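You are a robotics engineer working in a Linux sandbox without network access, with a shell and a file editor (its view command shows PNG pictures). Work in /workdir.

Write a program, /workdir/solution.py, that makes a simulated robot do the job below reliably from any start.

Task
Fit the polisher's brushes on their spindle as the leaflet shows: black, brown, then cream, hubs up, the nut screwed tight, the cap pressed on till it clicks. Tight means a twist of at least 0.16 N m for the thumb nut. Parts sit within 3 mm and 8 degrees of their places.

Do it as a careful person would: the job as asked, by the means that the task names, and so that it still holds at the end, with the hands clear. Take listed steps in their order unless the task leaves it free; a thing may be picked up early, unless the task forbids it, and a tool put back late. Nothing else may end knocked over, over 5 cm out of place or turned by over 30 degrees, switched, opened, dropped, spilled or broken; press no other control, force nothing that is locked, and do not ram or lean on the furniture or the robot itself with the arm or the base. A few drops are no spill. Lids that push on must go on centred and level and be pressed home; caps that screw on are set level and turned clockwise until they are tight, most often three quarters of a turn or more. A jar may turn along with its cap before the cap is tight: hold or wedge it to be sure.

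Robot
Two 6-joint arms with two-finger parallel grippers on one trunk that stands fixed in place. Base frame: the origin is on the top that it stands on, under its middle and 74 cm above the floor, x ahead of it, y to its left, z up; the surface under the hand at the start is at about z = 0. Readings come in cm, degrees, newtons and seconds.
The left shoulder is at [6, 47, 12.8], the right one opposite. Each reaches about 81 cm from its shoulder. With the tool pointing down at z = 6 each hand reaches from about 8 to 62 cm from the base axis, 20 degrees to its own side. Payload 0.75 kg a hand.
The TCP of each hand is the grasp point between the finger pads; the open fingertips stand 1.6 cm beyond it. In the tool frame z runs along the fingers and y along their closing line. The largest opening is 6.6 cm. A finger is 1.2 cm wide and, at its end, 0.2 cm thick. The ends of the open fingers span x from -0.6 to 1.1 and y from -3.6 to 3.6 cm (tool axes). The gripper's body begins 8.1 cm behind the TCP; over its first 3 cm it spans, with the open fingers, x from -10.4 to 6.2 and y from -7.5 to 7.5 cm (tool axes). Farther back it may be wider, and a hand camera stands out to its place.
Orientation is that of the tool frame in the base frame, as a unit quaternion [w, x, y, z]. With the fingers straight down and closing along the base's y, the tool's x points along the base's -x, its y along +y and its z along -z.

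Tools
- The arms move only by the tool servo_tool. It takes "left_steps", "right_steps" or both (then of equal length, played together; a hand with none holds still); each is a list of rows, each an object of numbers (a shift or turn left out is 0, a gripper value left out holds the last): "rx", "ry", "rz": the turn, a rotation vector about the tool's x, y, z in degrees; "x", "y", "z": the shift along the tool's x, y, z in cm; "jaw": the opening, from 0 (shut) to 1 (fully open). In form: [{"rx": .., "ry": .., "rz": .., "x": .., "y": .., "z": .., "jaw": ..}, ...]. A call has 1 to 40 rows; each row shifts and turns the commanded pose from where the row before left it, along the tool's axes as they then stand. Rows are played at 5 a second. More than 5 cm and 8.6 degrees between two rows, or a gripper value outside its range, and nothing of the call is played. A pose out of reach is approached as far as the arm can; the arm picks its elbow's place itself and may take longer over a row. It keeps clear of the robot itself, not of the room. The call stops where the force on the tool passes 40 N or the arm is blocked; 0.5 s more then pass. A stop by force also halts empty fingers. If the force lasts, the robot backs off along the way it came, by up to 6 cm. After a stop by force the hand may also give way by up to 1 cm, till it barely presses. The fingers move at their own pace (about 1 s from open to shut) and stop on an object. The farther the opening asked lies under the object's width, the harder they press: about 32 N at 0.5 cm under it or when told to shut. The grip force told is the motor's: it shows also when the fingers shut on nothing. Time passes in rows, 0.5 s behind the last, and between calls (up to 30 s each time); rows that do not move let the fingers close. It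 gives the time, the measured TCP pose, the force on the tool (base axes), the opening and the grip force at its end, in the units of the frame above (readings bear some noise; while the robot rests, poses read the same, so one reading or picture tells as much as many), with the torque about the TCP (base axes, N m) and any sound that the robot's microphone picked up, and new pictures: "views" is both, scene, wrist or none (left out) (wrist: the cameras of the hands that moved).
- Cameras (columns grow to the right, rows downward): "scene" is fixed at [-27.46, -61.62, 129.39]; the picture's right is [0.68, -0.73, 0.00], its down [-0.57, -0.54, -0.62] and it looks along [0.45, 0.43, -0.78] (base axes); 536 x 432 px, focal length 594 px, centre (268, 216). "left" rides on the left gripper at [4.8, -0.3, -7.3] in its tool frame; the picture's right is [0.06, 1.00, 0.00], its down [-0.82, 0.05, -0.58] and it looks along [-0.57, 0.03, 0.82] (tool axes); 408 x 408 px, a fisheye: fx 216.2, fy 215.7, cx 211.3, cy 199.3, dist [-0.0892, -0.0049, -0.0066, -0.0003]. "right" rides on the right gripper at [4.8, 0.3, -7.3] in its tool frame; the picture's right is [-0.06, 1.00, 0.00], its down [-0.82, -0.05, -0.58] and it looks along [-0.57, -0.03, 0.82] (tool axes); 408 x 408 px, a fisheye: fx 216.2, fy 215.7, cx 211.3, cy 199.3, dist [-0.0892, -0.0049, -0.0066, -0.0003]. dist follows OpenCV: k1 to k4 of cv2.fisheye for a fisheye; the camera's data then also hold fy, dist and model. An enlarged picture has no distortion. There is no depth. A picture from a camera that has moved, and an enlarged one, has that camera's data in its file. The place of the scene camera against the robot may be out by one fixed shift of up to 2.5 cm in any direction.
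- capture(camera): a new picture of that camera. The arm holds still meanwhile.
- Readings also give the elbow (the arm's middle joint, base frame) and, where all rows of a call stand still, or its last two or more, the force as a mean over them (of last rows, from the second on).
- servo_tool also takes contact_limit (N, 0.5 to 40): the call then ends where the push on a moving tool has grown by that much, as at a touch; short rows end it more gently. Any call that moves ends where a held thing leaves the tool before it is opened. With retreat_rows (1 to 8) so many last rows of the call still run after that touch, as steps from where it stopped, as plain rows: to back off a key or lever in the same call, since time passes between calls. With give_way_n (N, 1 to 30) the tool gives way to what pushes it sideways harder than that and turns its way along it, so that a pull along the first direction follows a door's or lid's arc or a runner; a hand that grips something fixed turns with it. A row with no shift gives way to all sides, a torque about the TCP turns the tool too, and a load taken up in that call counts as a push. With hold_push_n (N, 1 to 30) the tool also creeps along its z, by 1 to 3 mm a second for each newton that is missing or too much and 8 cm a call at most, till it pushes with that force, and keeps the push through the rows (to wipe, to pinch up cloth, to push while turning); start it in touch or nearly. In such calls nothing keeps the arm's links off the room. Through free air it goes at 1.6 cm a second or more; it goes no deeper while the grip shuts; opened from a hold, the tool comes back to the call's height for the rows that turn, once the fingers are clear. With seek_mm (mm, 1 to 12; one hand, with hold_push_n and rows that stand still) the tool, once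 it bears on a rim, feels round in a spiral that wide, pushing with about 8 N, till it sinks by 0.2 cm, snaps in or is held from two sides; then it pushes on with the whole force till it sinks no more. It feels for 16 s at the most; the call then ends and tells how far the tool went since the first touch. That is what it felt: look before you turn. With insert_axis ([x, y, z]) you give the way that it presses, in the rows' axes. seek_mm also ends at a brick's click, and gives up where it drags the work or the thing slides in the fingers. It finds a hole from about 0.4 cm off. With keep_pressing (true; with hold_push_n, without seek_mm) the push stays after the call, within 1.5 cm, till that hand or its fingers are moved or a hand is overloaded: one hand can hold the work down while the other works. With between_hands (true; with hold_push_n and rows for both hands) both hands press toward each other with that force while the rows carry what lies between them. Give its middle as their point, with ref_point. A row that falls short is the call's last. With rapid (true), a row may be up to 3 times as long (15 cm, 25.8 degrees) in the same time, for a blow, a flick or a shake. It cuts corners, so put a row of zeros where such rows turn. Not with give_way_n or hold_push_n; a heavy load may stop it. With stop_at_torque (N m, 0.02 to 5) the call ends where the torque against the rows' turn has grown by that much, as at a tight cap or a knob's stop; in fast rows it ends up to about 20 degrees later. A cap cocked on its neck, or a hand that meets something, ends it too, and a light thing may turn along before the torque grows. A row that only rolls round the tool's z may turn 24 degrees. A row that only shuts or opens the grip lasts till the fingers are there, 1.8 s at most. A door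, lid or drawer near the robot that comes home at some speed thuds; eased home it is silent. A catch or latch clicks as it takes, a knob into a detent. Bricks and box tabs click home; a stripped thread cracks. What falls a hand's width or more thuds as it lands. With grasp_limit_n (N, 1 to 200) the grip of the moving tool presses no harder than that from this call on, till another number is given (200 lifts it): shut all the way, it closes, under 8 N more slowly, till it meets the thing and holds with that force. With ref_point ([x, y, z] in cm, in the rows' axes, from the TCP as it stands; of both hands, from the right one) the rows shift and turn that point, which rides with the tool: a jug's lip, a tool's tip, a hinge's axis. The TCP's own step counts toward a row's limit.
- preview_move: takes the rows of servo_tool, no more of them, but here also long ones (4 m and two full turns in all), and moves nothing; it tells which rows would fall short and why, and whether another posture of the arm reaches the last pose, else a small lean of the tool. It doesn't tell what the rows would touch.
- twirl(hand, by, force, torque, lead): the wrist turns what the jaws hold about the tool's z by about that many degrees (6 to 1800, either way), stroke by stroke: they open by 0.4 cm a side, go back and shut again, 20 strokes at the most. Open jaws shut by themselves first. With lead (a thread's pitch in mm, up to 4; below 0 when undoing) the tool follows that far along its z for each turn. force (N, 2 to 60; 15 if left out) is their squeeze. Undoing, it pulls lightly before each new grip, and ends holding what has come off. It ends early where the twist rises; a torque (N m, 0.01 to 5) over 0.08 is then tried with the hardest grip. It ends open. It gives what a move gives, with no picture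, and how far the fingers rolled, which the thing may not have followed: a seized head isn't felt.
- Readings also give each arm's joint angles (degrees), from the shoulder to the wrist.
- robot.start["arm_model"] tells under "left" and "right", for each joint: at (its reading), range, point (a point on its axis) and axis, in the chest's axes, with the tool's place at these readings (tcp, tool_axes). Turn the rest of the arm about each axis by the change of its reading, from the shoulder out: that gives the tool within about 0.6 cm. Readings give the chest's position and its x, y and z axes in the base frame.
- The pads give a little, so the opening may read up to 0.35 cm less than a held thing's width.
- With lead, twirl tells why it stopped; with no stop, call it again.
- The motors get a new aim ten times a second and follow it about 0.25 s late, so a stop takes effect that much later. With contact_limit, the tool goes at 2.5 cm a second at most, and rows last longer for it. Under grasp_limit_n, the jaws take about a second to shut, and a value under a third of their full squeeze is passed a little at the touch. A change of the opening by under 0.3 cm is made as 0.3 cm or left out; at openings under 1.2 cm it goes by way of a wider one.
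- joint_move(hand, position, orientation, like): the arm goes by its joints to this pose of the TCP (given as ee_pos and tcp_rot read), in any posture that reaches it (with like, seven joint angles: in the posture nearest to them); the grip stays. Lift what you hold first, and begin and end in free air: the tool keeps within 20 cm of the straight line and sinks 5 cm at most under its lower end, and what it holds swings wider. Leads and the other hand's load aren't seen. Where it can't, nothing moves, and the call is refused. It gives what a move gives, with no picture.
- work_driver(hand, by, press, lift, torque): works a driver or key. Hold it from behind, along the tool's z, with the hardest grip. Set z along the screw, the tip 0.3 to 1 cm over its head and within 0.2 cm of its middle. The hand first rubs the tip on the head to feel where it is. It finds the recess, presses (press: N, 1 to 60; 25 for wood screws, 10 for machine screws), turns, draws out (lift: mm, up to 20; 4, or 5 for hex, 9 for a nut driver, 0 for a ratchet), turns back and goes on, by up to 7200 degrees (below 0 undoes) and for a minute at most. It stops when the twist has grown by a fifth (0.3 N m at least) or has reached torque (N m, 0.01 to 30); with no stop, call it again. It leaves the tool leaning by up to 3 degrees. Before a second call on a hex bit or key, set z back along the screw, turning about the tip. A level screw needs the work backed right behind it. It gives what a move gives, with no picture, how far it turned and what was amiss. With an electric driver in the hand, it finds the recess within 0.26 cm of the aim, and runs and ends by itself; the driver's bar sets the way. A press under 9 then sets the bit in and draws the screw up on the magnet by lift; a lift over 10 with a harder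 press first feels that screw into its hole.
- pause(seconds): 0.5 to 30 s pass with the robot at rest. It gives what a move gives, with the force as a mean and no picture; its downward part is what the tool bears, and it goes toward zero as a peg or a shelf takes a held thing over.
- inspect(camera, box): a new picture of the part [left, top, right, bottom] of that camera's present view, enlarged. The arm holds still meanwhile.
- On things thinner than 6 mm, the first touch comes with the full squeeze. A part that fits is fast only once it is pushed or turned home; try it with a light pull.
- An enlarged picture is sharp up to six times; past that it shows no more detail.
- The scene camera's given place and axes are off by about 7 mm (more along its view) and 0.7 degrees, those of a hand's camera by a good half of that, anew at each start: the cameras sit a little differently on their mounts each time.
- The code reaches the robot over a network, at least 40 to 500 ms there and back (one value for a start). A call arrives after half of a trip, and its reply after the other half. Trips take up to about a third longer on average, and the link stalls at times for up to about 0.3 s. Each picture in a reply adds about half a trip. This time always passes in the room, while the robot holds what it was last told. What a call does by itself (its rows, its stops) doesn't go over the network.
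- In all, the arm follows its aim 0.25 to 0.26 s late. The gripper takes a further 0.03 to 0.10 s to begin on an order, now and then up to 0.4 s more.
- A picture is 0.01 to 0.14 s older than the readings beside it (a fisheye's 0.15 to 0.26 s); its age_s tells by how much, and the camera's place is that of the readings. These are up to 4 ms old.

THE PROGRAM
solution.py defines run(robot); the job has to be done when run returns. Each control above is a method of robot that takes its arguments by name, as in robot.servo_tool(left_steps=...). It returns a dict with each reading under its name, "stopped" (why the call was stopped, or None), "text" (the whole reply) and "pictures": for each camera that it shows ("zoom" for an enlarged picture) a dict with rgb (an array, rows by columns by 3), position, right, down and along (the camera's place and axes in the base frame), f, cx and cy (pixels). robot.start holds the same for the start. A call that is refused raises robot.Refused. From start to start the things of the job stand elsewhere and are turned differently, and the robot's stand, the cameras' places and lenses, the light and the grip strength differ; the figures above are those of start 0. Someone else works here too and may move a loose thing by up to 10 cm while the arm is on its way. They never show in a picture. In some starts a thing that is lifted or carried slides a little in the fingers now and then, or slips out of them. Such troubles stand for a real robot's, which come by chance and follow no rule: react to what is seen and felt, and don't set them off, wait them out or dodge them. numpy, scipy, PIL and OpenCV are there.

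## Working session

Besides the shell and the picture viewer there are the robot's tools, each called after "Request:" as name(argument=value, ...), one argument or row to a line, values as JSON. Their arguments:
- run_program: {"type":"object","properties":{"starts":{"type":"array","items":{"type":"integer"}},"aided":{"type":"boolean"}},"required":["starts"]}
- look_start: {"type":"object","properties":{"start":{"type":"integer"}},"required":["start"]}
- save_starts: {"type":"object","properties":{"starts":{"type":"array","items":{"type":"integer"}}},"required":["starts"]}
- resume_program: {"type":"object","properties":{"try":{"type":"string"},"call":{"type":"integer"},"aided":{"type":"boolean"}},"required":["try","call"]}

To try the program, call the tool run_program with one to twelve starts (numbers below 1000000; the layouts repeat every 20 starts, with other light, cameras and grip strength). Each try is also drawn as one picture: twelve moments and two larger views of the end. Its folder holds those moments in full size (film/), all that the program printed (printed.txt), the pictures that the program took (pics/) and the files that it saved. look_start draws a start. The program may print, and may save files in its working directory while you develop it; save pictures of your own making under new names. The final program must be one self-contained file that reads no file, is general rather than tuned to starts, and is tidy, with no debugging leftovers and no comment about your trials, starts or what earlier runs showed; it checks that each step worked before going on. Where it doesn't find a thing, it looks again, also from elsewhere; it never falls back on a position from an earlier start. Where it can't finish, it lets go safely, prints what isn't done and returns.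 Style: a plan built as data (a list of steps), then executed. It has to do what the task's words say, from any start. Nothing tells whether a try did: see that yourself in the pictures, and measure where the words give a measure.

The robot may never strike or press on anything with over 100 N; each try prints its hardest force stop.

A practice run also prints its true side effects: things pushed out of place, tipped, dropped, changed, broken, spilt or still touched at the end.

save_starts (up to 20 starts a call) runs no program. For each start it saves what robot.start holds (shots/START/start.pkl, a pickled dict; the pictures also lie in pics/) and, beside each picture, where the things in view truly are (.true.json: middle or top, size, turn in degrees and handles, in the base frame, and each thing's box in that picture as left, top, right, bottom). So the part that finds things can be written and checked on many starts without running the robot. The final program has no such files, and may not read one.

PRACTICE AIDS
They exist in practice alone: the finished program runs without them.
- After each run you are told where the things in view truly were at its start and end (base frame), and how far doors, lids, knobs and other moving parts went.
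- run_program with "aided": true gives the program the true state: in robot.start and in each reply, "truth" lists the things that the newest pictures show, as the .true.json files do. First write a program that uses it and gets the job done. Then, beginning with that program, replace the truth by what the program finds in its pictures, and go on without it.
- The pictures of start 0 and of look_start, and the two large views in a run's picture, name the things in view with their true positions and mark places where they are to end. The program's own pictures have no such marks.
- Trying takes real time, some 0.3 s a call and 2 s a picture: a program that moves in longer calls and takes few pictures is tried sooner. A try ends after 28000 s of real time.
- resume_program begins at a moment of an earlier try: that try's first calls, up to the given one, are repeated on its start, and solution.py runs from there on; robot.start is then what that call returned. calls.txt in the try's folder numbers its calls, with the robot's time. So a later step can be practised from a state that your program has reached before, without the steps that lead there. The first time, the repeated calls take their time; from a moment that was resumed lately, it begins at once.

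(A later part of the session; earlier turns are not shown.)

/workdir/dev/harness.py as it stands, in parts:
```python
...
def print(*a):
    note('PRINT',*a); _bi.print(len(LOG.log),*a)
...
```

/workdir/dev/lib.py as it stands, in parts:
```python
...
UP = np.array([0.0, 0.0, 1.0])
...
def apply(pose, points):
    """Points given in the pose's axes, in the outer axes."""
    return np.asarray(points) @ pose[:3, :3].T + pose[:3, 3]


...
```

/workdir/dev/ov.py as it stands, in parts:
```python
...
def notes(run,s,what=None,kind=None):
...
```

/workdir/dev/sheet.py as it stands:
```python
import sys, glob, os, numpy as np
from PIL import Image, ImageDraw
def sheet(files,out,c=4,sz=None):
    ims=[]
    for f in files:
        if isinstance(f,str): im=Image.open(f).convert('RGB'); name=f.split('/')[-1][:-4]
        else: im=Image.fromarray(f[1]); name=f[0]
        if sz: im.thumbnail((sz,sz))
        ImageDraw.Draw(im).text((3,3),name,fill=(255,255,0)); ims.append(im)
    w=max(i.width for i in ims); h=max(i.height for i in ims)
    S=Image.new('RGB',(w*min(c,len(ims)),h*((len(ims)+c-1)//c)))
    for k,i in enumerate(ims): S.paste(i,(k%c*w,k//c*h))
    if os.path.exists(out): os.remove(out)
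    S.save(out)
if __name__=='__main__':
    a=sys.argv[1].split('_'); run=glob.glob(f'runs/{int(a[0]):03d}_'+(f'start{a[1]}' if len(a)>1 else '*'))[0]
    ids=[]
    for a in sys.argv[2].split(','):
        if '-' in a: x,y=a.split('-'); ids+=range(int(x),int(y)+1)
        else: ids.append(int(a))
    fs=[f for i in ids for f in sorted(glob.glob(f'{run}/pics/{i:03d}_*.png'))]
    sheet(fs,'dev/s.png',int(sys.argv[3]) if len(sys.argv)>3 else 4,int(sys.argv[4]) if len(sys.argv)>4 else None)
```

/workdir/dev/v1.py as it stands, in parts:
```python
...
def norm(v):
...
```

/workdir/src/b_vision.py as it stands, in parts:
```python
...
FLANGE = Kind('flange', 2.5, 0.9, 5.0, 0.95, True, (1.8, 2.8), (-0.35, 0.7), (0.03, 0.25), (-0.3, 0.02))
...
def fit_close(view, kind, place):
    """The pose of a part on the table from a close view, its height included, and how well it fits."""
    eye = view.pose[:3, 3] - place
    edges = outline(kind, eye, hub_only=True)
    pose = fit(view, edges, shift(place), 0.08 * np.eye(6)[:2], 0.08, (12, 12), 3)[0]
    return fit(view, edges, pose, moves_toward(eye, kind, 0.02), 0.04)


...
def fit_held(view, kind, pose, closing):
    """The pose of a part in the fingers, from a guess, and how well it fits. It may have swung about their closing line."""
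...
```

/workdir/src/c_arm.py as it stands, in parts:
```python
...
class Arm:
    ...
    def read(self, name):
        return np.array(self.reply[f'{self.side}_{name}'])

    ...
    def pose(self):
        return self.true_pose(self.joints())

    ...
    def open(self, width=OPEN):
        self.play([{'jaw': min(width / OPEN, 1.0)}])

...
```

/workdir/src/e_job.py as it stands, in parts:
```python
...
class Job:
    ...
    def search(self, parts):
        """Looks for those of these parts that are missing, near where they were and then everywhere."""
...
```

```bash
cd /workdir && grep -h "  sink" runs/023_start*/notes.txt | awk '{print $3,$4,$5,$6,$7,$8}' | sed 's/\[[-0-9. ]*$//' | grep False | sort | uniq -c; for s in 8 11 12; do echo == $s; grep -A22 "pick bearing" runs/023_start$s/notes.txt | tail -22| grep -v -E "settle|relax" | cut -c1-200; done; python3 dev/m3.py 23 3,8,10,11,12 height "bearing,cream,black" 8 240 | cut -c1-120 | head -60
```

```text
      6 17.35 -3 [0 0] False 
      1 17.35 -7 [0 0] False 
     16 17.35 0 [0 0] False 
      1 17.35 11 [0 0] False 
      8 17.35 3 [0 0] False 
      4 17.35 7 [0 0] False 
     17 18.55 0 [0 0] False 
      1 19.95 0 [0 0] False 
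      5 21.2 0.0 [0. 0.] False 
      1 21.2 0.0 [0.15 0. ] False
== 8
[336]   close bearing [12.  0.  0.] -> [12.09  0.19  0.1 ] q 0.76 ([12.7, 0.0, 0.5], 33.0, 0)
[340]   take 2.89 23.9 in tool [0.15 0.   0.85] [0.3 0.  7. ]
[345]   held bearing d [-0.11  0.02 -0.09] at [30.02  1.49 23.47] tilt 0.4 yaw 52.4 q 0.8 ([30.7, 1.2, 23.8], 86.0, 1)
[352]   sink 21.2 0.0 [0. 0.] True [-0.04  0.01 20.98] [-0.7  2.2  7.9]
[353]   held bearing d [ 0.02 -0.04 -0.04] at [30.2   1.22 20.94] tilt 0.1 yaw 52.3 q 0.83 ([30.8, 0.9, 21.4], 86.0, 1)
[356]   sink 18.55 0 [0 0] False [ 0.1   0.05 19.45] [-1.2  0.9 12.7]
[360]   height bearing 18.5 -> 19.59 q 0.52 ([30.8, 0.9, 20.0], 86.0, 0)
[360] PRINT the bearing is not in its place: trying again
[364]   height bearing 18.5 -> 19.59 q 0.56 ([30.8, 0.9, 20.0], 86.0, 0)
[370]   take 2.89 23.6 in tool [0.06 0.   0.95] [ 4.3 -8.1  0.4]
[371]   held bearing d [-0.09 -0.07 -0.03] at [30.22  1.23 19.56] tilt 0.7 yaw 0.0 q 0.57 ([30.8, 1.0, 20.0], 86.0, 0)
[374]   sink 18.55 0 [0 0] False [ 0.16  0.02 19.35] [-1.5  3.3 11.1]
[378]   height bearing 18.5 -> 19.58 q 0.51 ([30.8, 0.9, 19.9], 86.0, 0)
[378] PRINT the bearing is not in its place: trying again
[382]   height bearing 18.5 -> 19.61 q 0.54 ([30.8, 0.9, 19.9], 86.0, 0)
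== 11
[315]   close bearing [16.28 -0.35  0.  ] -> [16.31 -0.35  0.12] q 0.74 ([16.3, -0.4, 0.5], -120.0, 0)
[319]   take 2.82 33.1 in tool [0.09 0.   0.99] [0.4 0.1 4.4]
[324]   held bearing d [-0.04 -0.03 -0.05] at [35.78 11.12 23.88] tilt 0.2 yaw 27.0 q 0.75 ([35.8, 11.0, 24.3], -94.0, 0)
[328]   sink 21.2 0.0 [0. 0.] True [ 0.01  0.01 21.09] [-0.9  2.1  4.9]
[329]   held bearing d [-0.01  0.03  0.03] at [35.82 11.11 21.12] tilt 0.4 yaw 27.0 q 0.79 ([35.8, 11.0, 21.5], -94.0, 0)
[332]   sink 18.55 0 [0 0] False [ 0.02 -0.02 19.35] [-7.8  9.1 13.9]
[336]   height bearing 18.5 -> 19.38 q 0.46 ([35.8, 11.0, 19.8], -94.0, 0)
[336] PRINT the bearing is not in its place: trying again
[340]   height bearing 18.5 -> 19.39 q 0.49 ([35.8, 11.0, 19.8], -94.0, 0)
[346]   take 2.81 32.5 in tool [ 0.22 -0.    1.11] [-1.8  3.7  2.4]
[347]   held bearing d [-0.06  0.   -0.01] at [35.79 11.11 19.38] tilt 0.1 yaw 60.0 q 0.55 ([35.8, 11.0, 19.8], -94.0, 0)
[350]   sink 18.55 0 [0 0] False [-0.   -0.01 19.34] [-6.2  7.4 16.5]
[354]   height bearing 18.5 -> 19.37 q 0.47 ([35.8, 11.0, 19.7], -95.0, 0)
[354] PRINT the bearing is not in its place: trying again
[358]   height bearing 18.5 -> 19.38 q 0.46 ([35.8, 11.0, 19.7], -95.0, 0)
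== 12
[309]   close bearing [37.92 16.14  0.  ] -> [38.04 16.03 -0.03] q 0.8 ([38.0, 16.0, 0.5], -100.0, 0)
[314]   take 2.84 33.3 in tool [ 0.1  -0.01  0.94] [-1.3  1.   3.9]
[319]   held bearing d [-0.03  0.06 -0.03] at [35.59  6.16 23.88] tilt 0.7 yaw 38.1 q 0.74 ([35.4, 5.9, 24.3], -66.0, 1)
[327]   sink 21.2 0.0 [0. 0.] False [ 0.33 -0.16 21.72] [ 1.3 -2.6 13.4]
[329]   held bearing d [0.02 0.02 0.05] at [35.88  6.35 22.56] tilt 2.2 yaw 38.7 q 0.65 ([35.8, 6.1, 23.0], -66.0, 3)
[337]   sink 21.2 0.0 [0. 0.] True [ 0.12  0.04 20.74] [-1.2  3.4 10.2]
[338]   held bearing d [-0.03 -0.01  0.  ] at [35.96  6.14 20.74] tilt 0.6 yaw 38.5 q 0.63 ([35.8, 6.0, 21.2], -66.0, 1)
[341]   sink 18.55 0 [0 0] False [ 0.14  0.01 20.16] [-2.   1.8 13.1]
[345]   height bearing 18.5 -> 18.74 q 0.1 ([35.8, 6.0, 20.7], -66.0, 1)
[346]   height bearing 19.35 -> 20.26 q 0.56 ([35.8, 6.0, 20.7], -66.0, 1)
[346] PRINT the bearing is not in its place: trying again
[350]   height bearing 18.5 -> 19.34 q 0.12 ([35.8, 6.0, 20.7], -66.0, 1)
[351]   height bearing 19.35 -> 20.26 q 0.56 ([35.8, 6.0, 20.7], -66.0, 1)
[355]   take 2.81 32.4 in tool [ 0.07 -0.    0.98] [-1.6  2.   3.5]
[356]   held bearing d [ 0.01 -0.09 -0.07] at [35.91  6.14 20.19] tilt 0.6 yaw 0.0 q 0.5 ([35.8, 6.0, 20.7], -66.0, 1)
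[359]   sink 18.55 0 [0 0] False [ 0.12 -0.04 19.68] [-3.9  4.8 13.2]
3 106 black brush 3.7 3.81 q 0.36 (array([ 0.2 , -0.18,  0.09]), 0, 25.0) t 0.0
3 256 cream brush 13.3 13.5 q 0.29 (array([ 0.2 , -0.18,  0.  ]), 0, 30.0) t 0.0
3 257 cream brush 17.5 20.37 q 0.15 (array([ 0.2 , -0.18, -6.87]), 0, 30.0) t 0.0
3 261 cream brush 13.3 13.49 q 0.25 (array([ 0.2 , -0.18,  0.01]), 0, 30.0) t 0.0
3 262 cream brush 17.5 16.76 q 0.13 (array([ 0.2 , -0.18, -3.26]), 0, 30.0) t 0.0
8 104 black brush 3.7 4.0 q 0.36 (array([ 0.62, -0.22, -0.1 ]), 0, 29.0) t 0.0
8 276 cream brush 13.3 13.51 q 0.32 (array([ 0.62, -0.22, -0.01]), 0, 33.0) t 0.0
8 360 bearing 18.3 19.59 q 0.52 (array([ 0.62, -0.32, -0.04]), 0, 26.0) t 0.0
8 364 bearing 18.3 19.59 q 0.56 (array([ 0.62, -0.32, -0.04]), 0, 26.0) t 0.0
8 378 bearing 18.3 19.58 q 0.51 (array([ 0.62, -0.32, -0.13]), 0, 26.0) t 0.0
8 382 bearing 18.3 19.61 q 0.54 (array([ 0.62, -0.32, -0.16]), 0, 26.0) t 0.0
8 396 bearing 18.3 18.95 q 0.52 (array([ 0.62, -0.22, -0.  ]), 0, 25.0) t 0.0
8 400 bearing 18.3 18.95 q 0.49 (array([ 0.62, -0.22, -0.  ]), 0, 25.0) t 0.0
8 412 bearing 18.3 18.89 q 0.48 (array([ 0.62, -0.32, -0.14]), 0, 25.0) t 0.0
8 431 bearing 17.8 17.86 q 0.47 (array([ 0.62, -0.22,  0.09]), 0, 25.0) t 0.0
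10 107 black brush 3.7 3.87 q 0.27 (array([-0.27, -0.11,  0.03]), 0, 30.0) t 0.0
10 108 black brush 17.5 19.18 q 0.27 (array([ -0.27,  -0.11, -15.28]), 0, 30.0) t 0.0
10 112 black brush 3.7 3.74 q 0.46 (array([-0.27, -0.11,  0.16]), 0, 30.0) t 0.0
10 329 cream brush 13.3 13.45 q 0.28 (array([-0.27, -0.11,  0.05]), 0, 28.0) t 0.0
10 330 cream brush 17.5 19.89 q 0.14 (array([-0.27, -0.11, -6.39]), 0, 28.0) t 0.0
10 334 cream brush 13.3 13.47 q 0.26 (array([-0.27, -0.11,  0.03]), 0, 28.0) t 0.0
10 335 cream brush 17.5 16.84 q 0.11 (array([-0.27, -0.11, -3.34]), 0, 28.0) t 0.0
11 127 black brush 3.7 3.85 q 0.44 (array([-0.02, -0.08,  0.05]), 0, 29.0) t 0.0
11 256 cream brush 13.3 13.51 q 0.34 (array([-0.02, -0.08, -0.01]), 0, 29.0) t 0.0
11 336 bearing 18.3 19.38 q 0.46 (array([-0.02, -0.08, -0.03]), 0, 26.0) t 0.0
11 340 bearing 18.3 19.39 q 0.49 (array([-0.02, -0.08, -0.04]), 0, 26.0) t 0.0
11 354 bearing 18.3 19.37 q 0.47 (array([-0.02, -0.08, -0.12]), 0, 25.0) t 0.0
11 358 bearing 18.3 19.38 q 0.46 (array([-0.02, -0.08, -0.13]), 0, 25.0) t 0.0
11 370 bearing 18.3 19.32 q 0.48 (array([-0.02, -0.08, -0.07]), 0, 25.0) t 0.0
11 374 bearing 18.3 19.36 q 0.48 (array([-0.02, -0.08, -0.11]), 0, 25.0) t 0.0
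11 388 bearing 18.3 19.33 q 0.48 (array([-0.02, -0.08, -0.08]), 0, 25.0) t 0.0
11 392 bearing 18.3 19.33 q 0.49 (array([-0.02, -0.08, -0.08]), 0, 25.0) t 0.0
11 404 bearing 18.3 19.31 q 0.47 (array([-0.02, -0.08, -0.06]), 0, 25.0) t 0.0
11 408 bearing 18.3 19.33 q 0.50 (array([-0.02, -0.08, -0.08]), 0, 25.0) t 0.0
11 420 bearing 18.3 19.29 q 0.48 (array([-0.02, -0.08, -0.04]), 0, 25.0) t 0.0
12 104 black brush 3.7 4.02 q 0.33 (array([-0.08, -0.22, -0.12]), 0, 31.0) t 0.0
12 272 cream brush 13.3 13.52 q 0.35 (array([-0.08, -0.22, -0.02]), 0, 28.0) t 0.0
12 345 bearing 18.3 18.74 q 0.10 (array([-0.08, -0.22,  1.51]), 1, 54.0) t 0.0
12 346 bearing 17.5 20.26 q 0.56 (array([-0.08, -0.22, -0.01]), 1, 54.0) t 0.0
12 350 bearing 18.3 19.34 q 0.12 (array([-0.08, -0.22,  0.91]), 1, 54.0) t 0.0
12 351 bearing 17.5 20.26 q 0.56 (array([-0.08, -0.22, -0.01]), 1, 54.0) t 0.0
12 363 bearing 18.3 19.56 q 0.15 (array([-0.08, -0.22,  0.19]), 0, 54.0) t 0.0
12 364 bearing 17.5 19.78 q 0.49 (array([-0.08, -0.22, -0.03]), 0, 54.0) t 0.0
12 368 bearing 18.3 19.52 q 0.19 (array([-0.08, -0.22,  0.23]), 0, 54.0) t 0.0
12 369 bearing 17.5 19.82 q 0.52 (array([-0.08, -0.22, -0.07]), 0, 54.0) t 0.0
12 383 bearing 18.3 19.5 q 0.16 (array([-0.08, -0.22,  0.25]), 0, 53.0) t 0.0
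12 384 bearing 17.5 19.79 q 0.50 (array([-0.08, -0.22, -0.04]), 0, 53.0) t 0.0
12 388 bearing 18.3 19.51 q 0.21 (array([-0.08, -0.22,  0.24]), 0, 53.0) t 0.0
12 389 bearing 17.5 19.82 q 0.53 (array([-0.08, -0.22, -0.07]), 0, 53.0) t 0.0
12 402 bearing 18.3 18.53 q 0.46 (array([-0.08, -0.22, -0.08]), 2, 53.0) t 0.0
12 420 bearing 17.8 17.95 q 0.50 (array([-0.08, -0.22, -0.  ]), 0, 53.0) t 0.0
```

View /workdir/dev/s.png

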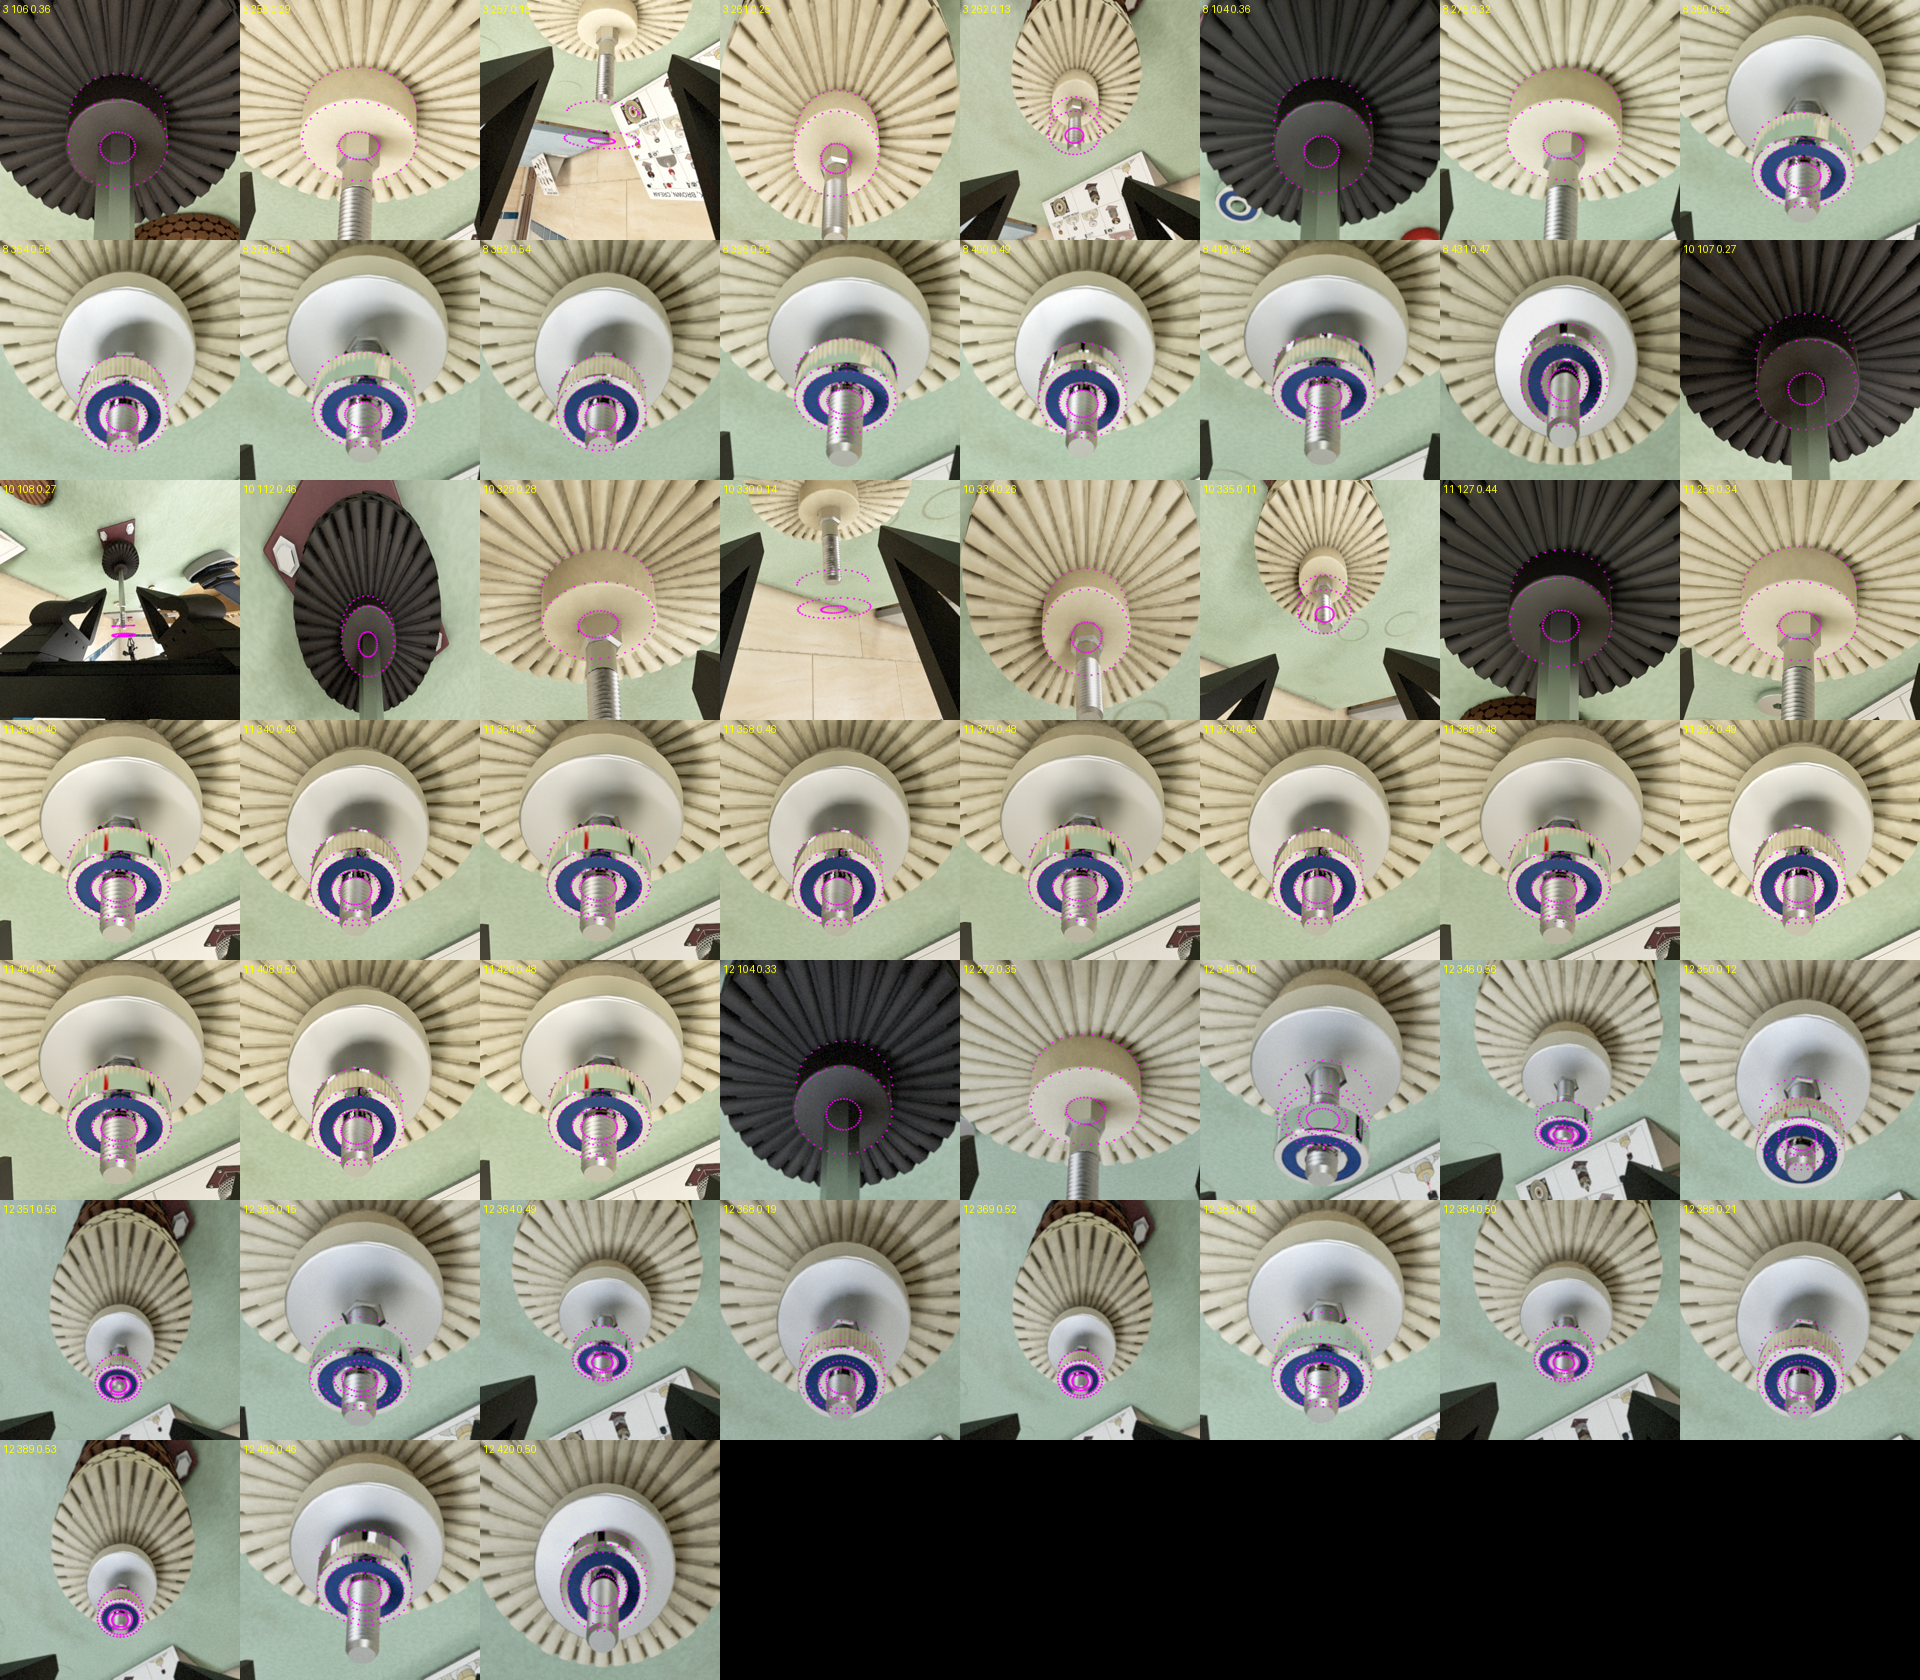

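```bash
cd /workdir; for s in 1 2 4 6 7 8 9 12; do echo == $s; grep -E "push|snap|sink 18.55|height bearing|height thumb|height cap|sink 19.95|sink 20.95" runs/023_start$s/notes.txt | awk '{printf "%s | ", $0} END{print ""}' | sed -E 's/\[[0-9]+\] +//g; s/ +/ /g; s/\(\[[^)]*\)//g' | cut -c1-1500; done; for s in 1 6 12; do echo == $s; awk '/height thumb/{f=1} /pick cap/{f=0} f' runs/023_start$s/notes.txt | grep -E "relax|!" | cut -c1-130 | tail -7; done
```

```text
== 1
sink 18.55 0 [0 0] False [-0.05 -0.04 18.65] [-2.1 7.3 14.4] | height bearing 18.5 -> 18.68 q 0.5  | push 8 [30.93 1.31 19.49] [-2.1 6.1 8.2] | push 12 [30.9 1.36 19.43] [ 3.2 -6.5 11.5] | push 16 [30.92 1.31 19.09] [-5.1 7.2 13.8] | push 20 [30.86 1.36 18.95] [ 4.5 -9.8 16.7] | push 24 [30.87 1.36 18.81] [-4.6 9.1 23.1] | height bearing 18.0 -> 17.94 q 0.44  | sink 19.95 0 [0 0] True [-0.02 -0.02 19.85] [-3.8 8.5 11.5] | height thumb nut 19.9 -> 19.94 q 0.52  | 
== 2
sink 18.55 0 [0 0] False [ 0.06 0.01 18.76] [-5.2 8. 11.6] | height bearing 18.5 -> 18.81 q 0.48  | push 8 [35.8 0.94 19.62] [ 4. -7.2 8.4] | push 12 [35.82 0.9 19.49] [-6. 8.4 13.3] | push 16 [35.79 0.99 19.42] [ 2.6 -3.3 14.2] | push 20 [35.81 0.96 19. ] [-0.7 2.4 21.5] | push 24 [35.83 0.95 18.96] [ 4. -4.9 23. ] | height bearing 18.0 -> 18.08 q 0.45  | sink 19.95 0 [0 0] True [ 0.02 0.02 19.91] [-5. 7. 13.7] | height thumb nut 19.9 -> 19.96 q 0.55  | sink 20.95 0 [0 0] True [ 0.14 -0.01 20.78] [-1.5 0.7 -0.6] | height cap 20.9 -> 20.9 q 0.69  | push 8 [35.88 0.82 22.55] [ 0.7 -1.1 12.3] | push 12 [35.92 0.78 22.54] [ 0.6 -0.8 17.8] | push 16 [35.88 0.75 22.53] [-0.6 0.6 18.7] | ! servo_tool None snap | push 20 [35.83 0.74 22.43] [ 0.5 -1.4 28.4] | 
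== 4
sink 18.55 0 [0 0] True [ 0.15 0.01 18.51] [-3.2 3.9 12.6] | height bearing 18.5 -> 18.77 q 0.49  | push 8 [31.59 16.02 19.52] [-4.5 6. 9.6] | push 12 [31.6 16.01 19.51] [-4.8 6.9 11.7] | push 16 [31.51 16.11 19.46] [ 4.7 -4.9 14.9] | push 20 [31.57 16.04 19.26] [-3.8 6.5 17.4] | push 24 [31.5 16.1 19.12] [ 3.9 -3.3 20.7] | push 28 [31.5 16.11 18.94] [ 6.4 -5.3 24.9] | height bearing 18.0 -> 17.92 q 0.4  | sink 19.95 0 [0 0] True [ 0.08 0.03 19.88] [-5.4 8.1 10.9] | height thumb nut 19.9 -> 19.91 q 0.49  | sink 20.95 0 [0 0] True [ 0.09 0.01 20.79] [ 1.4 -2.2 -1.7] | height cap 20.9 -> 20.88 q 0.52  | push 8 [31.6 15.93 22.42] [-1.7 2.5 7.7] | push 12 [31.5 16.09 22.37] [ 4.2 -2. 10.9] | push 16 [31.48 16.1 22.32] [ 3.5 -3.3 12.1] | ! servo_tool None snap | push 20 [31.53 16.09 22.31] [ 4.5 -3.8 19.3] | 
== 6
height bearing 18.5 -> 18.04 q 0.46  | push 8 [30.88 10.97 18.99] [ 2.7 -3.3 5.2] | push 12 [30.87 10.97 18.98] [ 2.3 -2.4 11.4] | push 16 [30.92 10.92 18.83] [-5.2 7.6 17.1] | push 20 [30.93 10.92 18.82] [-2.5 3.5 30.9] | push 24 [30.93 10.92 18.82] [ 2.6 -3.2 22.5] | height bearing 18.0 -> 18.05 q 0.46  | sink 19.95 0 [0 0] True [-0.04 -0.03 19.9 ] [-4.7 6.6 12.9] | height thumb nut 19.9 -> 19.91 q 0.49  | sink 20.95 0 [0 0] True [ 0.08 -0.01 20.79] [ 1.7 -2.5 -0.3] | height cap 20.9 -> 20.9 q 0.67  | push 8 [31.04 10.89 22.41] [ 0.2 0.8 12.9] | ! servo_tool None snap | push 12 [30.97 10.92 22.35] [-1.5 3.9 16.1] | 
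== 7
sink 18.55 0 [0 0] False [-0.08 -0.01 18.72] [-7.2 8.6 11.7] | height bearing 18.5 -> 18.74 q 0.49  | push 8 [35.36 10.78 19.47] [ 0.9 -0.1 14.7] | push 12 [35.37 10.78 19.38] [ 0.7 0.5 16.9] | push 16 [35.38 10.8 19.24] [ 1.3 -1.5 19.6] | push 20 [35.3 10.85 19.19] [ 4.6 -5.4 17.9] | push 24 [35.31 10.84 18.84] [-2.2 3.3 24.5] | height bearing 18.0 -> 17.87 q 0.48  | sink 19.95 0 [0 0] False [-0.06 0.01 19.96] [-8.8 9.1 18.1] | height thumb nut 19.9 -> 19.94 q 0.54  | sink 20.95 0 [0 0] True [ 0.16 -0.03 20.84] [-2.2 2.1 11.9] | height cap 20.9 -> 20.95 q 0.68  | push 8 [35.34 10.88 22.48] [ 3.5 -2.6 9.3] | push 12 [35.36 10.85 22.45] [-2. 3.1 13. ] | push 16 [35.29 10.89 22.43] [ 2.9 -2.5 15.5] | ! servo_tool None snap | push 20 [35.27 10.91 22.34] [ 3.8 -2.8 17.3] | 
== 8
sink 18.55 0 [0 0] False [ 0.1 0.05 19.45] [-1.2 0.9 12.7] | height bearing 18.5 -> 19.59 q 0.52  | height bearing 18.5 -> 19.59 q 0.56  | sink 18.55 0 [0 0] False [ 0.16 0.02 19.35] [-1.5 3.3 11.1] | height bearing 18.5 -> 19.58 q 0.51  | height bearing 18.5 -> 19.61 q 0.54  | sink 18.55 0 [0 0] False [ 0.14 -0.01 18.77] [ 0.8 -0.1 9.1] | height bearing 18.5 -> 18.95 q 0.52  | height bearing 18.5 -> 18.95 q 0.49  | sink 18.55 0 [0 0] False [ 0.17 -0.01 18.58] [-1.6 5.1 11.1] | height bearing 18.5 -> 18.89 q 0.48  | push 8 [30.19 1.19 19.67] [-2.3 4.1 7.9] | push 12 [30.18 1.21 19.51] [ 0.5 -1.2 13.1] | push 16 [30.14 1.27 19.3 ] [ 2.6 -7.1 15.3] | push 20 [30.14 1.29 19.26] [ 3.5 -7.7 16.3] | push 24 [30.13 1.29 18.84] [-1.9 4.5 21.5] | height bearing 18.0 -> 17.86 q 0.47  | sink 19.95 0 [0 0] True [-0.03 0.02 19.91] [-1. 2.7 3.9] | height thumb nut 19.9 -> 19.92 q 0.54  | sink 20.95 0 [0 0] True [ 0.08 0.02 20.8 ] [ 1.3 -0.5 -2.5] | height cap 20.9 -> 20.89 q 0.75  | push 8 [30.12 1.21 22.45]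 [-1.8 3.1 9. ] | push 12 [30.1 1.17 22.41] [-2.6 3.1 11.7] | ! servo_tool None snap | push 16 [30.09 1.15 22.34] [-1. 1.4 16.1] | 
== 9
height bearing 18.5 -> 18.61 q 0.47  | push 8 [35.89 0.73 19.38] [-2.4 2.5 7.8] | push 12 [35.86 0.68 19.34] [-3.1 3.5 11.6] | push 16 [35.84 0.7 19.33] [ 2. -5.4 14.2] | push 20 [35.86 0.76 19.18] [-0.4 -0.2 13. ] | push 24 [35.87 0.75 19.12] [ 2.8 -4.7 21. ] | push 28 [35.84 0.75 18.76] [-0.7 -0.2 21.9] | height bearing 18.0 -> 17.82 q 0.44  | sink 19.95 0 [0 0] True [-0.11 -0.02 19.94] [-1.4 1.8 4.2] | height thumb nut 19.9 -> 19.93 q 0.53  | sink 20.95 0 [0 0] True [ 0.02 0.05 20.86] [ 2.4 -4.6 6.8] | height cap 20.9 -> 20.89 q 0.7  | push 8 [35.95 0.7 22.35] [-5.2 7.8 6.7] | push 12 [35.88 0.87 22.31] [ 3.6 -5.8 13.6] | ! servo_tool None snap | push 16 [35.89 0.84 22.26] [-6.6 9.1 15.5] | 
== 12
sink 18.55 0 [0 0] False [ 0.14 0.01 20.16] [-2. 1.8 13.1] | height bearing 18.5 -> 18.74 q 0.1  | height bearing 19.35 -> 20.26 q 0.56  | height bearing 18.5 -> 19.34 q 0.12  | height bearing 19.35 -> 20.26 q 0.56  | sink 18.55 0 [0 0] False [ 0.12 -0.04 19.68] [-3.9 4.8 13.2] | height bearing 18.5 -> 19.56 q 0.15  | height bearing 19.35 -> 19.78 q 0.49  | height bearing 18.5 -> 19.52 q 0.19  | height bearing 19.35 -> 19.82 q 0.52  | sink 18.55 0 [0 0] False [ 0.12 -0.01 19.68] [-5.9 6.3 15.1] | height bearing 18.5 -> 19.5 q 0.16  | height bearing 19.35 -> 19.79 q 0.5  | height bearing 18.5 -> 19.51 q 0.21  | height bearing 19.35 -> 19.82 q 0.53  | sink 18.55 0 [0 0] False [ 0.09 -0.02 19.7 ] [-4. 6.1 14.2] | height bearing 18.5 -> 18.53 q 0.46  | push 8 [35.88 6.24 19.33] [ 3.8 -6.4 7.8] | push 12 [35.82 6.29 19.22] [ 3.8 -4.9 10.4] | push 16 [35.84 6.23 18.97] [-5.6 6.4 14.9] | push 20 [35.84 6.27 18.9 ] [ 2.5 -4.8 15.8] | push 24 [35.84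 6.3 18.82] [-2.7 3.7 21.8] | height bearing 18.0 -> 17.95 q 0.5  | sink 19.95 0 [0 0] True [ 0.13 -0.01 19.8 ] [-2.7 4. 11.5] | height thumb nut 19.9 -> 19.94 q 0.52  | sink 20.95 0 [0 0] True [ 0.15 0.03 20.76] [-1.1 2. -1.8] | height cap 20.9 -> 20.87 q 0.59  | push 8 [35.82 6.3 22.41] [ 4.6 -6.4 9.5] | push 12 [35.87 6.24 22.4 ] [-2.7 3.1 13.4] | ! servo_tool None snap | push 16 [35.86 6.19 22.33] [-3.6 4.3 14.8] | 
== 1
[519]     relax [30.77  1.18 19.99] swing -56 [-5.1  5.8 -1.5] [-0.15 -0.26  0.07]
[525]     relax [30.74  1.12 19.99] swing -55 [-2.8  0.9 -3.8] [-0.07  0.24  0.1 ]
[531]     relax [30.77  1.14 20.03] swing -56 [-5.2  5.4 -1.6] [-0.2  -0.25  0.11]
[537]     relax [30.79  1.22 20.  ] swing -56 [-3.9  5.  -1.2] [-0.24 -0.23  0.06]
[543]    ! servo_tool stopped in row 9 (left hand): the torque grew by the amount asked; the commanded pose is now the measured on
[543]     relax [30.8   1.28 19.97] swing -7 [0.5 0.3 5.4] [ 0.09  0.2  -0.27]
[546]     relax [30.81  1.28 19.95] swing -13 [-5.4  6.8  0.1] [-0.08 -0.12  0.35]
== 6
[545]     relax [30.88 10.76 19.71] swing -56 [-3.7  1.9 -6. ] [-0.19 -0.28  0.21]
[551]    ! servo_tool stopped in row 3 (left hand): the torque grew by the amount asked; the commanded pose is now the measured on
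[551]     relax [31.02 10.85 20.04] swing 48 [ 1.1  0.8 -0.3] [-0.33  0.04 -0.28]
[557]     relax [30.96 10.84 20.03] swing 33 [ 2.2 -6.9  2.1] [0.15 0.03 0.14]
[565]    ! servo_tool stopped in row 3 (left hand): the torque grew by the amount asked; the commanded pose is now the measured on
[565]     relax [30.99 10.87 20.14] swing 52 [0.1 1.5 0.1] [-0.33  0.05 -0.39]
[567]     relax [31.   10.86 20.11] swing 49 [ 1.3 -5.1  4. ] [0.42 0.01 0.5 ]
== 12
[553]     relax [36.    6.22 20.04] swing -56 [-3.5  3.3 -0.7] [-0.22 -0.14  0.09]
[559]     relax [36.02  6.3  19.98] swing -57 [-5.6  5.4 -0.6] [-0.18 -0.33  0.07]
[565]     relax [36.01  6.17 19.98] swing -55 [-4.   2.6  0.1] [-0.13 -0.17  0.06]
[572]     relax [36.01  6.25 20.01] swing -55 [-3.2  3.1 -0.7] [-0.18 -0.16  0.05]
[579]    ! servo_tool stopped in row 17 (left hand): the torque grew by the amount asked; the commanded pose is now the measured o
[579]     relax [35.9   6.25 20.08] swing -8 [ 0.9 -0.4  1.9] [-0.08  0.32 -0.28]
[584]     relax [35.91  6.24 20.04] swing -20 [-5.1  4.  -2.7] [-0.05 -0.1   0.42]
```

```bash
cd /workdir && cat > dev/m4.py <<'E'
exec(open('dev/ov.py').read().split("if __name__=='__main__':\n    ims")[0])
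import collections
def tone(v,off):
    r,g,b=np.moveaxis(np.log(v.rgb+off).astype(np.float32),-1,0); v.image=np.stack([(r+g+b)/3,r-g,g-b],-1)*np.float32((off+120)/128)
run=int(sys.argv[1]); S=eval(sys.argv[2]); offs=eval(sys.argv[3])
R={o:collections.defaultdict(list) for o in offs}
for s in S:
    N=notes(run,s,['held','close'])
    for o in offs:
        rows=[]
        for n in N:
            v,k=n['view'],n['k']; tone(v,o)
            T=[t for t in n['truth'] if k.name.split()[-1] in t['name'] and (k is FLANGE)==('flange' in t['name'])]
            if not T or n['q']<.39: continue
            P,q=fit_held(v,k,n['guess'],n['closing']) if n['what']=='held' else fit_close(v,k,n['guess'])
            c=apply(P,k.height/2*UP); T=min(T,key=lambda t:np.linalg.norm(np.array(t['centre'])-c)); e=c-np.array(T['centre'])
            if k.height==.9 and n['what']=='close': e[2]+=.05
            if T['tilt']>3 or np.linalg.norm(e)>1.5: continue
            rows.append((n['what'],k.name,e,(c-v.pose[:3,3])/np.linalg.norm(c-v.pose[:3,3]),P[2,3],q))
        H=[r for r in rows if r[0]=='held' and r[4]>22]; m=np.median([r[2] for r in H],0)
        for r in H: R[o]['held '+r[1]].append(((r[2]-m)@r[3],r[5]))
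        C=[r for r in rows if r[0]=='close']; m=np.median([r[2][2] for r in C])
        for r in C: R[o]['close '+r[1]].append((r[2][2]-m,r[5]))
for key in sorted(R[offs[0]]):
    print(f'{key:20s}',*[f"| n{len(R[o][key])} {np.mean(np.array(R[o][key])[:,0]):+.3f} sd {np.std(np.array(R[o][key])[:,0]):.3f} q {np.min(np.array(R[o][key])[:,1]):.2f}" for o in offs])
E
time python3 dev/m4.py 23 "range(1,13)" "[8.,60.,1000.]"
```

```text
close bearing        | n11 +0.108 sd 0.075 q 0.73 | n11 +0.102 sd 0.074 q 0.73 | n11 +0.087 sd 0.063 q 0.74
close black brush    | n13 +0.101 sd 0.119 q 0.42 | n13 +0.111 sd 0.099 q 0.39 | n13 +0.096 sd 0.104 q 0.36
close brown brush    | n24 +0.028 sd 0.113 q 0.48 | n24 +0.014 sd 0.111 q 0.49 | n24 +0.011 sd 0.124 q 0.47
close cap            | n12 -0.190 sd 0.097 q 0.75 | n12 -0.170 sd 0.093 q 0.73 | n12 -0.161 sd 0.085 q 0.70
close cream brush    | n12 +0.083 sd 0.122 q 0.48 | n12 +0.070 sd 0.128 q 0.48 | n12 +0.054 sd 0.127 q 0.48
close flange         | n28 +0.008 sd 0.081 q 0.65 | n28 -0.006 sd 0.086 q 0.66 | n28 -0.020 sd 0.083 q 0.66
close spacer         | n27 -0.039 sd 0.117 q 0.62 | n27 +0.001 sd 0.096 q 0.65 | n27 +0.028 sd 0.101 q 0.65
close thumb nut      | n12 -0.048 sd 0.086 q 0.71 | n12 -0.052 sd 0.073 q 0.72 | n12 -0.040 sd 0.072 q 0.74
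held bearing         | n12 -0.141 sd 0.042 q 0.65 | n12 -0.138 sd 0.039 q 0.65 | n12 -0.140 sd 0.042 q 0.65
held black brush     | n12 +0.028 sd 0.075 q 0.50 | n12 -0.017 sd 0.355 q 0.30 | n12 +0.076 sd 0.115 q 0.25
held brown brush     | n11 -0.013 sd 0.041 q 0.56 | n11 -0.016 sd 0.047 q 0.57 | n11 -0.007 sd 0.049 q 0.54
held cap             | n7 +0.192 sd 0.015 q 0.54 | n7 +0.183 sd 0.020 q 0.55 | n7 +0.163 sd 0.017 q 0.54
held cream brush     | n11 -0.030 sd 0.032 q 0.58 | n11 -0.031 sd 0.028 q 0.58 | n11 -0.024 sd 0.031 q 0.58
held flange          | n21 -0.007 sd 0.045 q 0.68 | n21 -0.000 sd 0.027 q 0.68 | n21 -0.003 sd 0.032 q 0.70
held spacer          | n23 +0.041 sd 0.035 q 0.74 | n23 +0.039 sd 0.029 q 0.75 | n23 +0.023 sd 0.027 q 0.74
held thumb nut       | n8 +0.013 sd 0.021 q 0.78 | n8 -0.000 sd 0.017 q 0.78 | n8 -0.003 sd 0.014 q 0.78
real	3m36.505s
user	3m42.039s
sys	0m5.229s
```

```bash
cd /workdir && cat > dev/m5.py <<'E'
import re,sys,numpy as np,collections,glob
np.set_printoptions(precision=2,suppress=True,linewidth=200)
H={'flange':.9,'spacer':1.2,'bearing':.9,'thumb nut':1.4,'cap':1.6}
K=collections.defaultdict(list)
for d in sorted(glob.glob(f'runs/{int(sys.argv[1]):03d}_*')):
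    L=open(d+'/notes.txt').read()
    m=re.search(r'spindle \[(.*?)\] \S+ (\w+) (\S+)',L)
    if not m: continue
    sp=np.array(m[1].split(),float); side=m[2]
    T=[eval(x) for x in re.findall(r'height flange 3.0 -> \S+ q \S+ (\(.*\))',L)]
    if not T: continue
    tr=np.array(T[0][0]); F=sp-tr; F[2]=0
    a=np.arctan2(sp[1]-(47 if side=='left' else -47),sp[0]-6); R=np.array([[np.cos(a),np.sin(a),0],[-np.sin(a),np.cos(a),0],[0,0,1]])
    rows=[]
    for m2 in re.finditer(r'held (.*?) d \[.*?\] at \[(.*?)\] tilt (\S+) yaw (\S+) q (\S+) (\(.*\))',L):
        p=np.array(m2[2].split(),float); c,yaw,tilt=eval(m2[6])
        if p[2]<20 or tilt>3 or np.linalg.norm(p[:2]-sp[:2])>1.5: continue
        e=R@(p+[0,0,H.get(m2[1],3.6)/2]-c-F); rows.append(e); K[m2[1]].append(e)
    print(d,side,m[3],'F',F[:2],'median',np.median(rows,0),'first fails',len(re.findall(r'sink 21.2 .*False',L)))
for k,v in K.items(): print(k,len(v),np.mean(v,0),np.std(v,0))
E
python3 dev/m5.py 23
```

```text
runs/023_start1 left 52.1 F [0.11 0.25] median [-0.02  0.01  0.02] first fails 0
runs/023_start10 right 45.6 F [0.27 0.11] median [-0.07 -0.03  0.11] first fails 0
runs/023_start11 left 46.7 F [0.02 0.08] median [ 0.02 -0.   -0.01] first fails 0
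runs/023_start12 left 50.6 F [0.08 0.22] median [ 0.1   0.03 -0.05] first fails 1
runs/023_start2 left 55.0 F [ 0.05 -0.17] median [ 0.03 -0.   -0.05] first fails 0
runs/023_start3 left 46.5 F [-0.2   0.18] median [ 0.07  0.07 -0.02] first fails 0
runs/023_start4 left 40.2 F [ 0.74 -0.03] median [ 0.03 -0.02 -0.04] first fails 0
runs/023_start5 left 48.1 F [0.57 0.11] median [-0.02  0.04  0.08] first fails 0
runs/023_start6 left 44.0 F [ 0.21 -0.16] median [-0.01 -0.01  0.  ] first fails 1
runs/023_start7 left 46.6 F [-0.41 -0.17] median [-0.09 -0.03  0.1 ] first fails 1
runs/023_start8 left 51.8 F [-0.62  0.22] median [0.01 0.03 0.01] first fails 0
runs/023_start9 left 55.1 F [ 0.17 -0.28] median [-0.08  0.01  0.03] first fails 3
flange 41 [-0.01  0.    0.  ] [0.06 0.03 0.06]
black brush 23 [ 0.02 -0.    0.  ] [0.08 0.05 0.07]
spacer 44 [ 0.03  0.01 -0.01] [0.07 0.04 0.06]
brown brush 22 [-0.03  0.01  0.06] [0.13 0.06 0.16]
cream brush 22 [-0.05  0.01  0.04] [0.07 0.04 0.05]
bearing 20 [-0.06  0.    0.04] [0.12 0.05 0.09]
thumb nut 15 [ 0.  0. -0.] [0.08 0.04 0.06]
cap 14 [ 0.13  0.01 -0.11] [0.08 0.03 0.05]
```

```bash
cd /workdir && for s in 1 10 11 12 2 3 4 5 6 7 8 9; do echo -n "$s: "; grep -E "sink 17.35.*True" runs/023_start$s/notes.txt | sed -E 's/.*True \[ ?([-0-9.]+) +([-0-9.]+).*/\1,\2/' | tr '\n' ' '; echo; done; echo; for s in 9 6 7; do echo == $s; awk '/pick bearing/{f=1} /height bearing/{f=0} f' runs/023_start$s/notes.txt | tail -n 28 | grep -v -E "pick|close|take|put" | cut -c1-170; done
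```

```text
1: -0.01,-0.06 -0.05,-0.03 0.01,0.02 0.04,-0.07 -0.,-0.01 0.05,-0.02 
10: -0.09,0.01 -0.,0.03 0.15,-0.08 -0.09,-0.07 0.03,-0. 0.05,-0.04 
11: 0.04,0.02 -0.02,-0.01 0.08,0. 0.15,-0.01 0.06,-0.04 -0.07,-0.03 0.05,-0.03 
12: 0.1,-0.07 0.07,-0.01 0.14,-0. 0.03,-0.05 0.32,-0.09 0.04,0.02 0.06,-0.06 
2: 0.16,-0. 0.03,0.03 0.07,0.02 -0.05,0.01 0.16,-0. 0.14,0.01 -0.01,-0.02 
3: -0.01,-0.01 0.1,0. 0.07,-0.07 0.16,0.1 0.04,0.01 0.01,0.03 
4: 0.09,0.03 -0.05,0.04 0.08,0.01 0.1,-0.04 0.03,-0.01 0.11,0.05 0.11,0.02 
5: 0.02,-0.02 0.03,-0.03 -0.03,0.04 
6: 0.17,0.04 -0.04,-0.01 0.05,-0.07 -0.12,-0.01 -0.,-0.08 0.,-0.04 -0.02,-0.07 
7: 0.03,0.05 -0.03,-0.01 -0.05,-0.01 -0.11,0.04 -0.06,0.02 -0.01,0.04 0.28,-0.04 
8: 0.06,0.02 0.12,0.07 0.14,0.05 -0.01,0.03 0.08,0.07 0.06,-0.03 0.07,0.05 
9: -0.05,0.02 0.11,0.05 0.03,0.03 -0.09,-0.02 -0.09,0.03 -0.09,0.02 

== 9
[389]     settle 0.2
[390]     settle 0.08
[396]   held bearing d [ 0.01  0.02 -0.04] at [35.94  0.59 23.24] tilt 0.5 yaw 19.3 q 0.77 ([35.9, 0.7, 23.6], -5.0, 1)
[399]     settle 0.05
[402]   sink 21.2 0.0 [0. 0.] False [ 0.07 -0.01 21.36] [-3.8  4.9 14.8]
[404]   held bearing d [-0.15  0.22  0.11] at [35.83  0.9  21.48] tilt 15.6 yaw 20.4 q 0.72 ([35.8, 0.9, 21.8], -8.0, 16)
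[410]     settle 0.05
[412]   sink 21.2 0.0 [0. 0.] False [ 0.36 -0.02 21.84] [ 2.1 -1.2 10.8]
[414]   held bearing d [ 0.01 -0.02 -0.03] at [36.05  0.55 22.34] tilt 4.4 yaw 19.8 q 0.72 ([36.0, 0.7, 22.7], -10.0, 5)
[420]     settle 0.17
[422]   sink 21.2 0.0 [0.15 0.  ] False [ 0.56 -0.02 21.84] [ 2.4 -4.6 11.5]
[424]   held bearing d [-0.03  0.01  0.04] at [35.99  0.59 22.97] tilt 1.8 yaw 19.0 q 0.7 ([36.0, 0.7, 23.3], -11.0, 2)
[425]     settle 0.07
[426]   sink 21.2 0.0 [-0.15  0.  ] True [-0.15 -0.01 20.76] [-0.9  1.8  2.2]
[427]   held bearing d [ 0.32 -0.32 -0.38] at [36.2   0.53 20.38] tilt 12.3 yaw 19.7 q 0.55 ([35.8, 1.0, 21.1], -11.0, 1)
[427] PRINT the bearing lies askew in the fingers: trying again
[427]     relax [35.89  0.83 21.64] swing 0 [-0.9  1.8  2.2] [ 0.1   0.11 -0.03]
== 6
[312]     settle 1.1
[314]     settle 0.23
[320]   held bearing d [-0.12  0.03 -0.03] at [44.54 47.17  7.01] tilt 0.6 yaw 0.4 q 0.78 ([44.4, 47.4, 7.5], 119.0, 0)
[323]     settle 0.13
[337]     settle 0.13
[338]     settle 0.09
[344]   held bearing d [ 0.05  0.02 -0.05] at [30.96 10.87 23.87] tilt 0.4 yaw 14.1 q 0.78 ([30.8, 10.9, 24.2], 72.0, 0)
[350]     settle 0.14
[352]   sink 21.2 0.0 [0. 0.] False [ 0.43 -0.03 21.7 ] [ 2.5 -2.4 11.3]
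[354]   held bearing d [-0.01  0.    0.01] at [30.92 10.94 22.57] tilt 17.0 yaw 13.8 q 0.66 ([30.8, 11.0, 23.0], 73.0, 17)
[360]     settle 0.1
[362]   sink 21.2 0.0 [0. 0.] True [ 0.08 -0.02 20.97] [-2.9  4.2  7.5]
[363]   held bearing d [ 0.19 -0.37 -0.26] at [31.22 10.4  20.71] tilt 15.2 yaw 14.1 q 0.56 ([30.8, 11.0, 21.4], 76.0, 8)
[363] PRINT the bearing lies askew in the fingers: trying again
[363]     relax [30.79 11.04 21.87] swing 0 [-2.9  4.2  7.5] [-0.04  0.    0.01]
== 7
[315]     settle 0.44
[316]     settle 0.18
[322]   held bearing d [-0.11  0.03 -0.09] at [35.37 10.88 24.8 ] tilt 1.0 yaw 13.9 q 0.69 ([36.0, 10.9, 25.1], -33.0, 1)
[328]     settle 0.11
[330]   sink 21.2 0.0 [0. 0.] False [ 0.29 -0.11 21.93] [ 0.2 -1.2 12.2]
[332]   held bearing d [ 0.02  0.01 -0.01] at [35.35 10.84 22.78] tilt 1.5 yaw 13.6 q 0.65 ([35.9, 10.9, 23.1], -33.0, 2)
[338]     settle 0.15
[339]   sink 21.2 0.0 [0. 0.] True [-0.14 -0.02 21.12] [-1.8  1.3  2.3]
[340]   held bearing d [ 0.01 -0.02 -0.  ] at [35.3  10.9  21.12] tilt 0.2 yaw 13.4 q 0.68 ([35.8, 11.0, 21.5], -34.0, 1)
[343]   sink 18.55 0 [0 0] False [-0.08 -0.01 18.72] [-7.2  8.6 11.7]
[343]     relax [35.36 10.92 19.56] swing 0 [-7.2  8.6 11.7] [0.21 0.15 0.04]
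```

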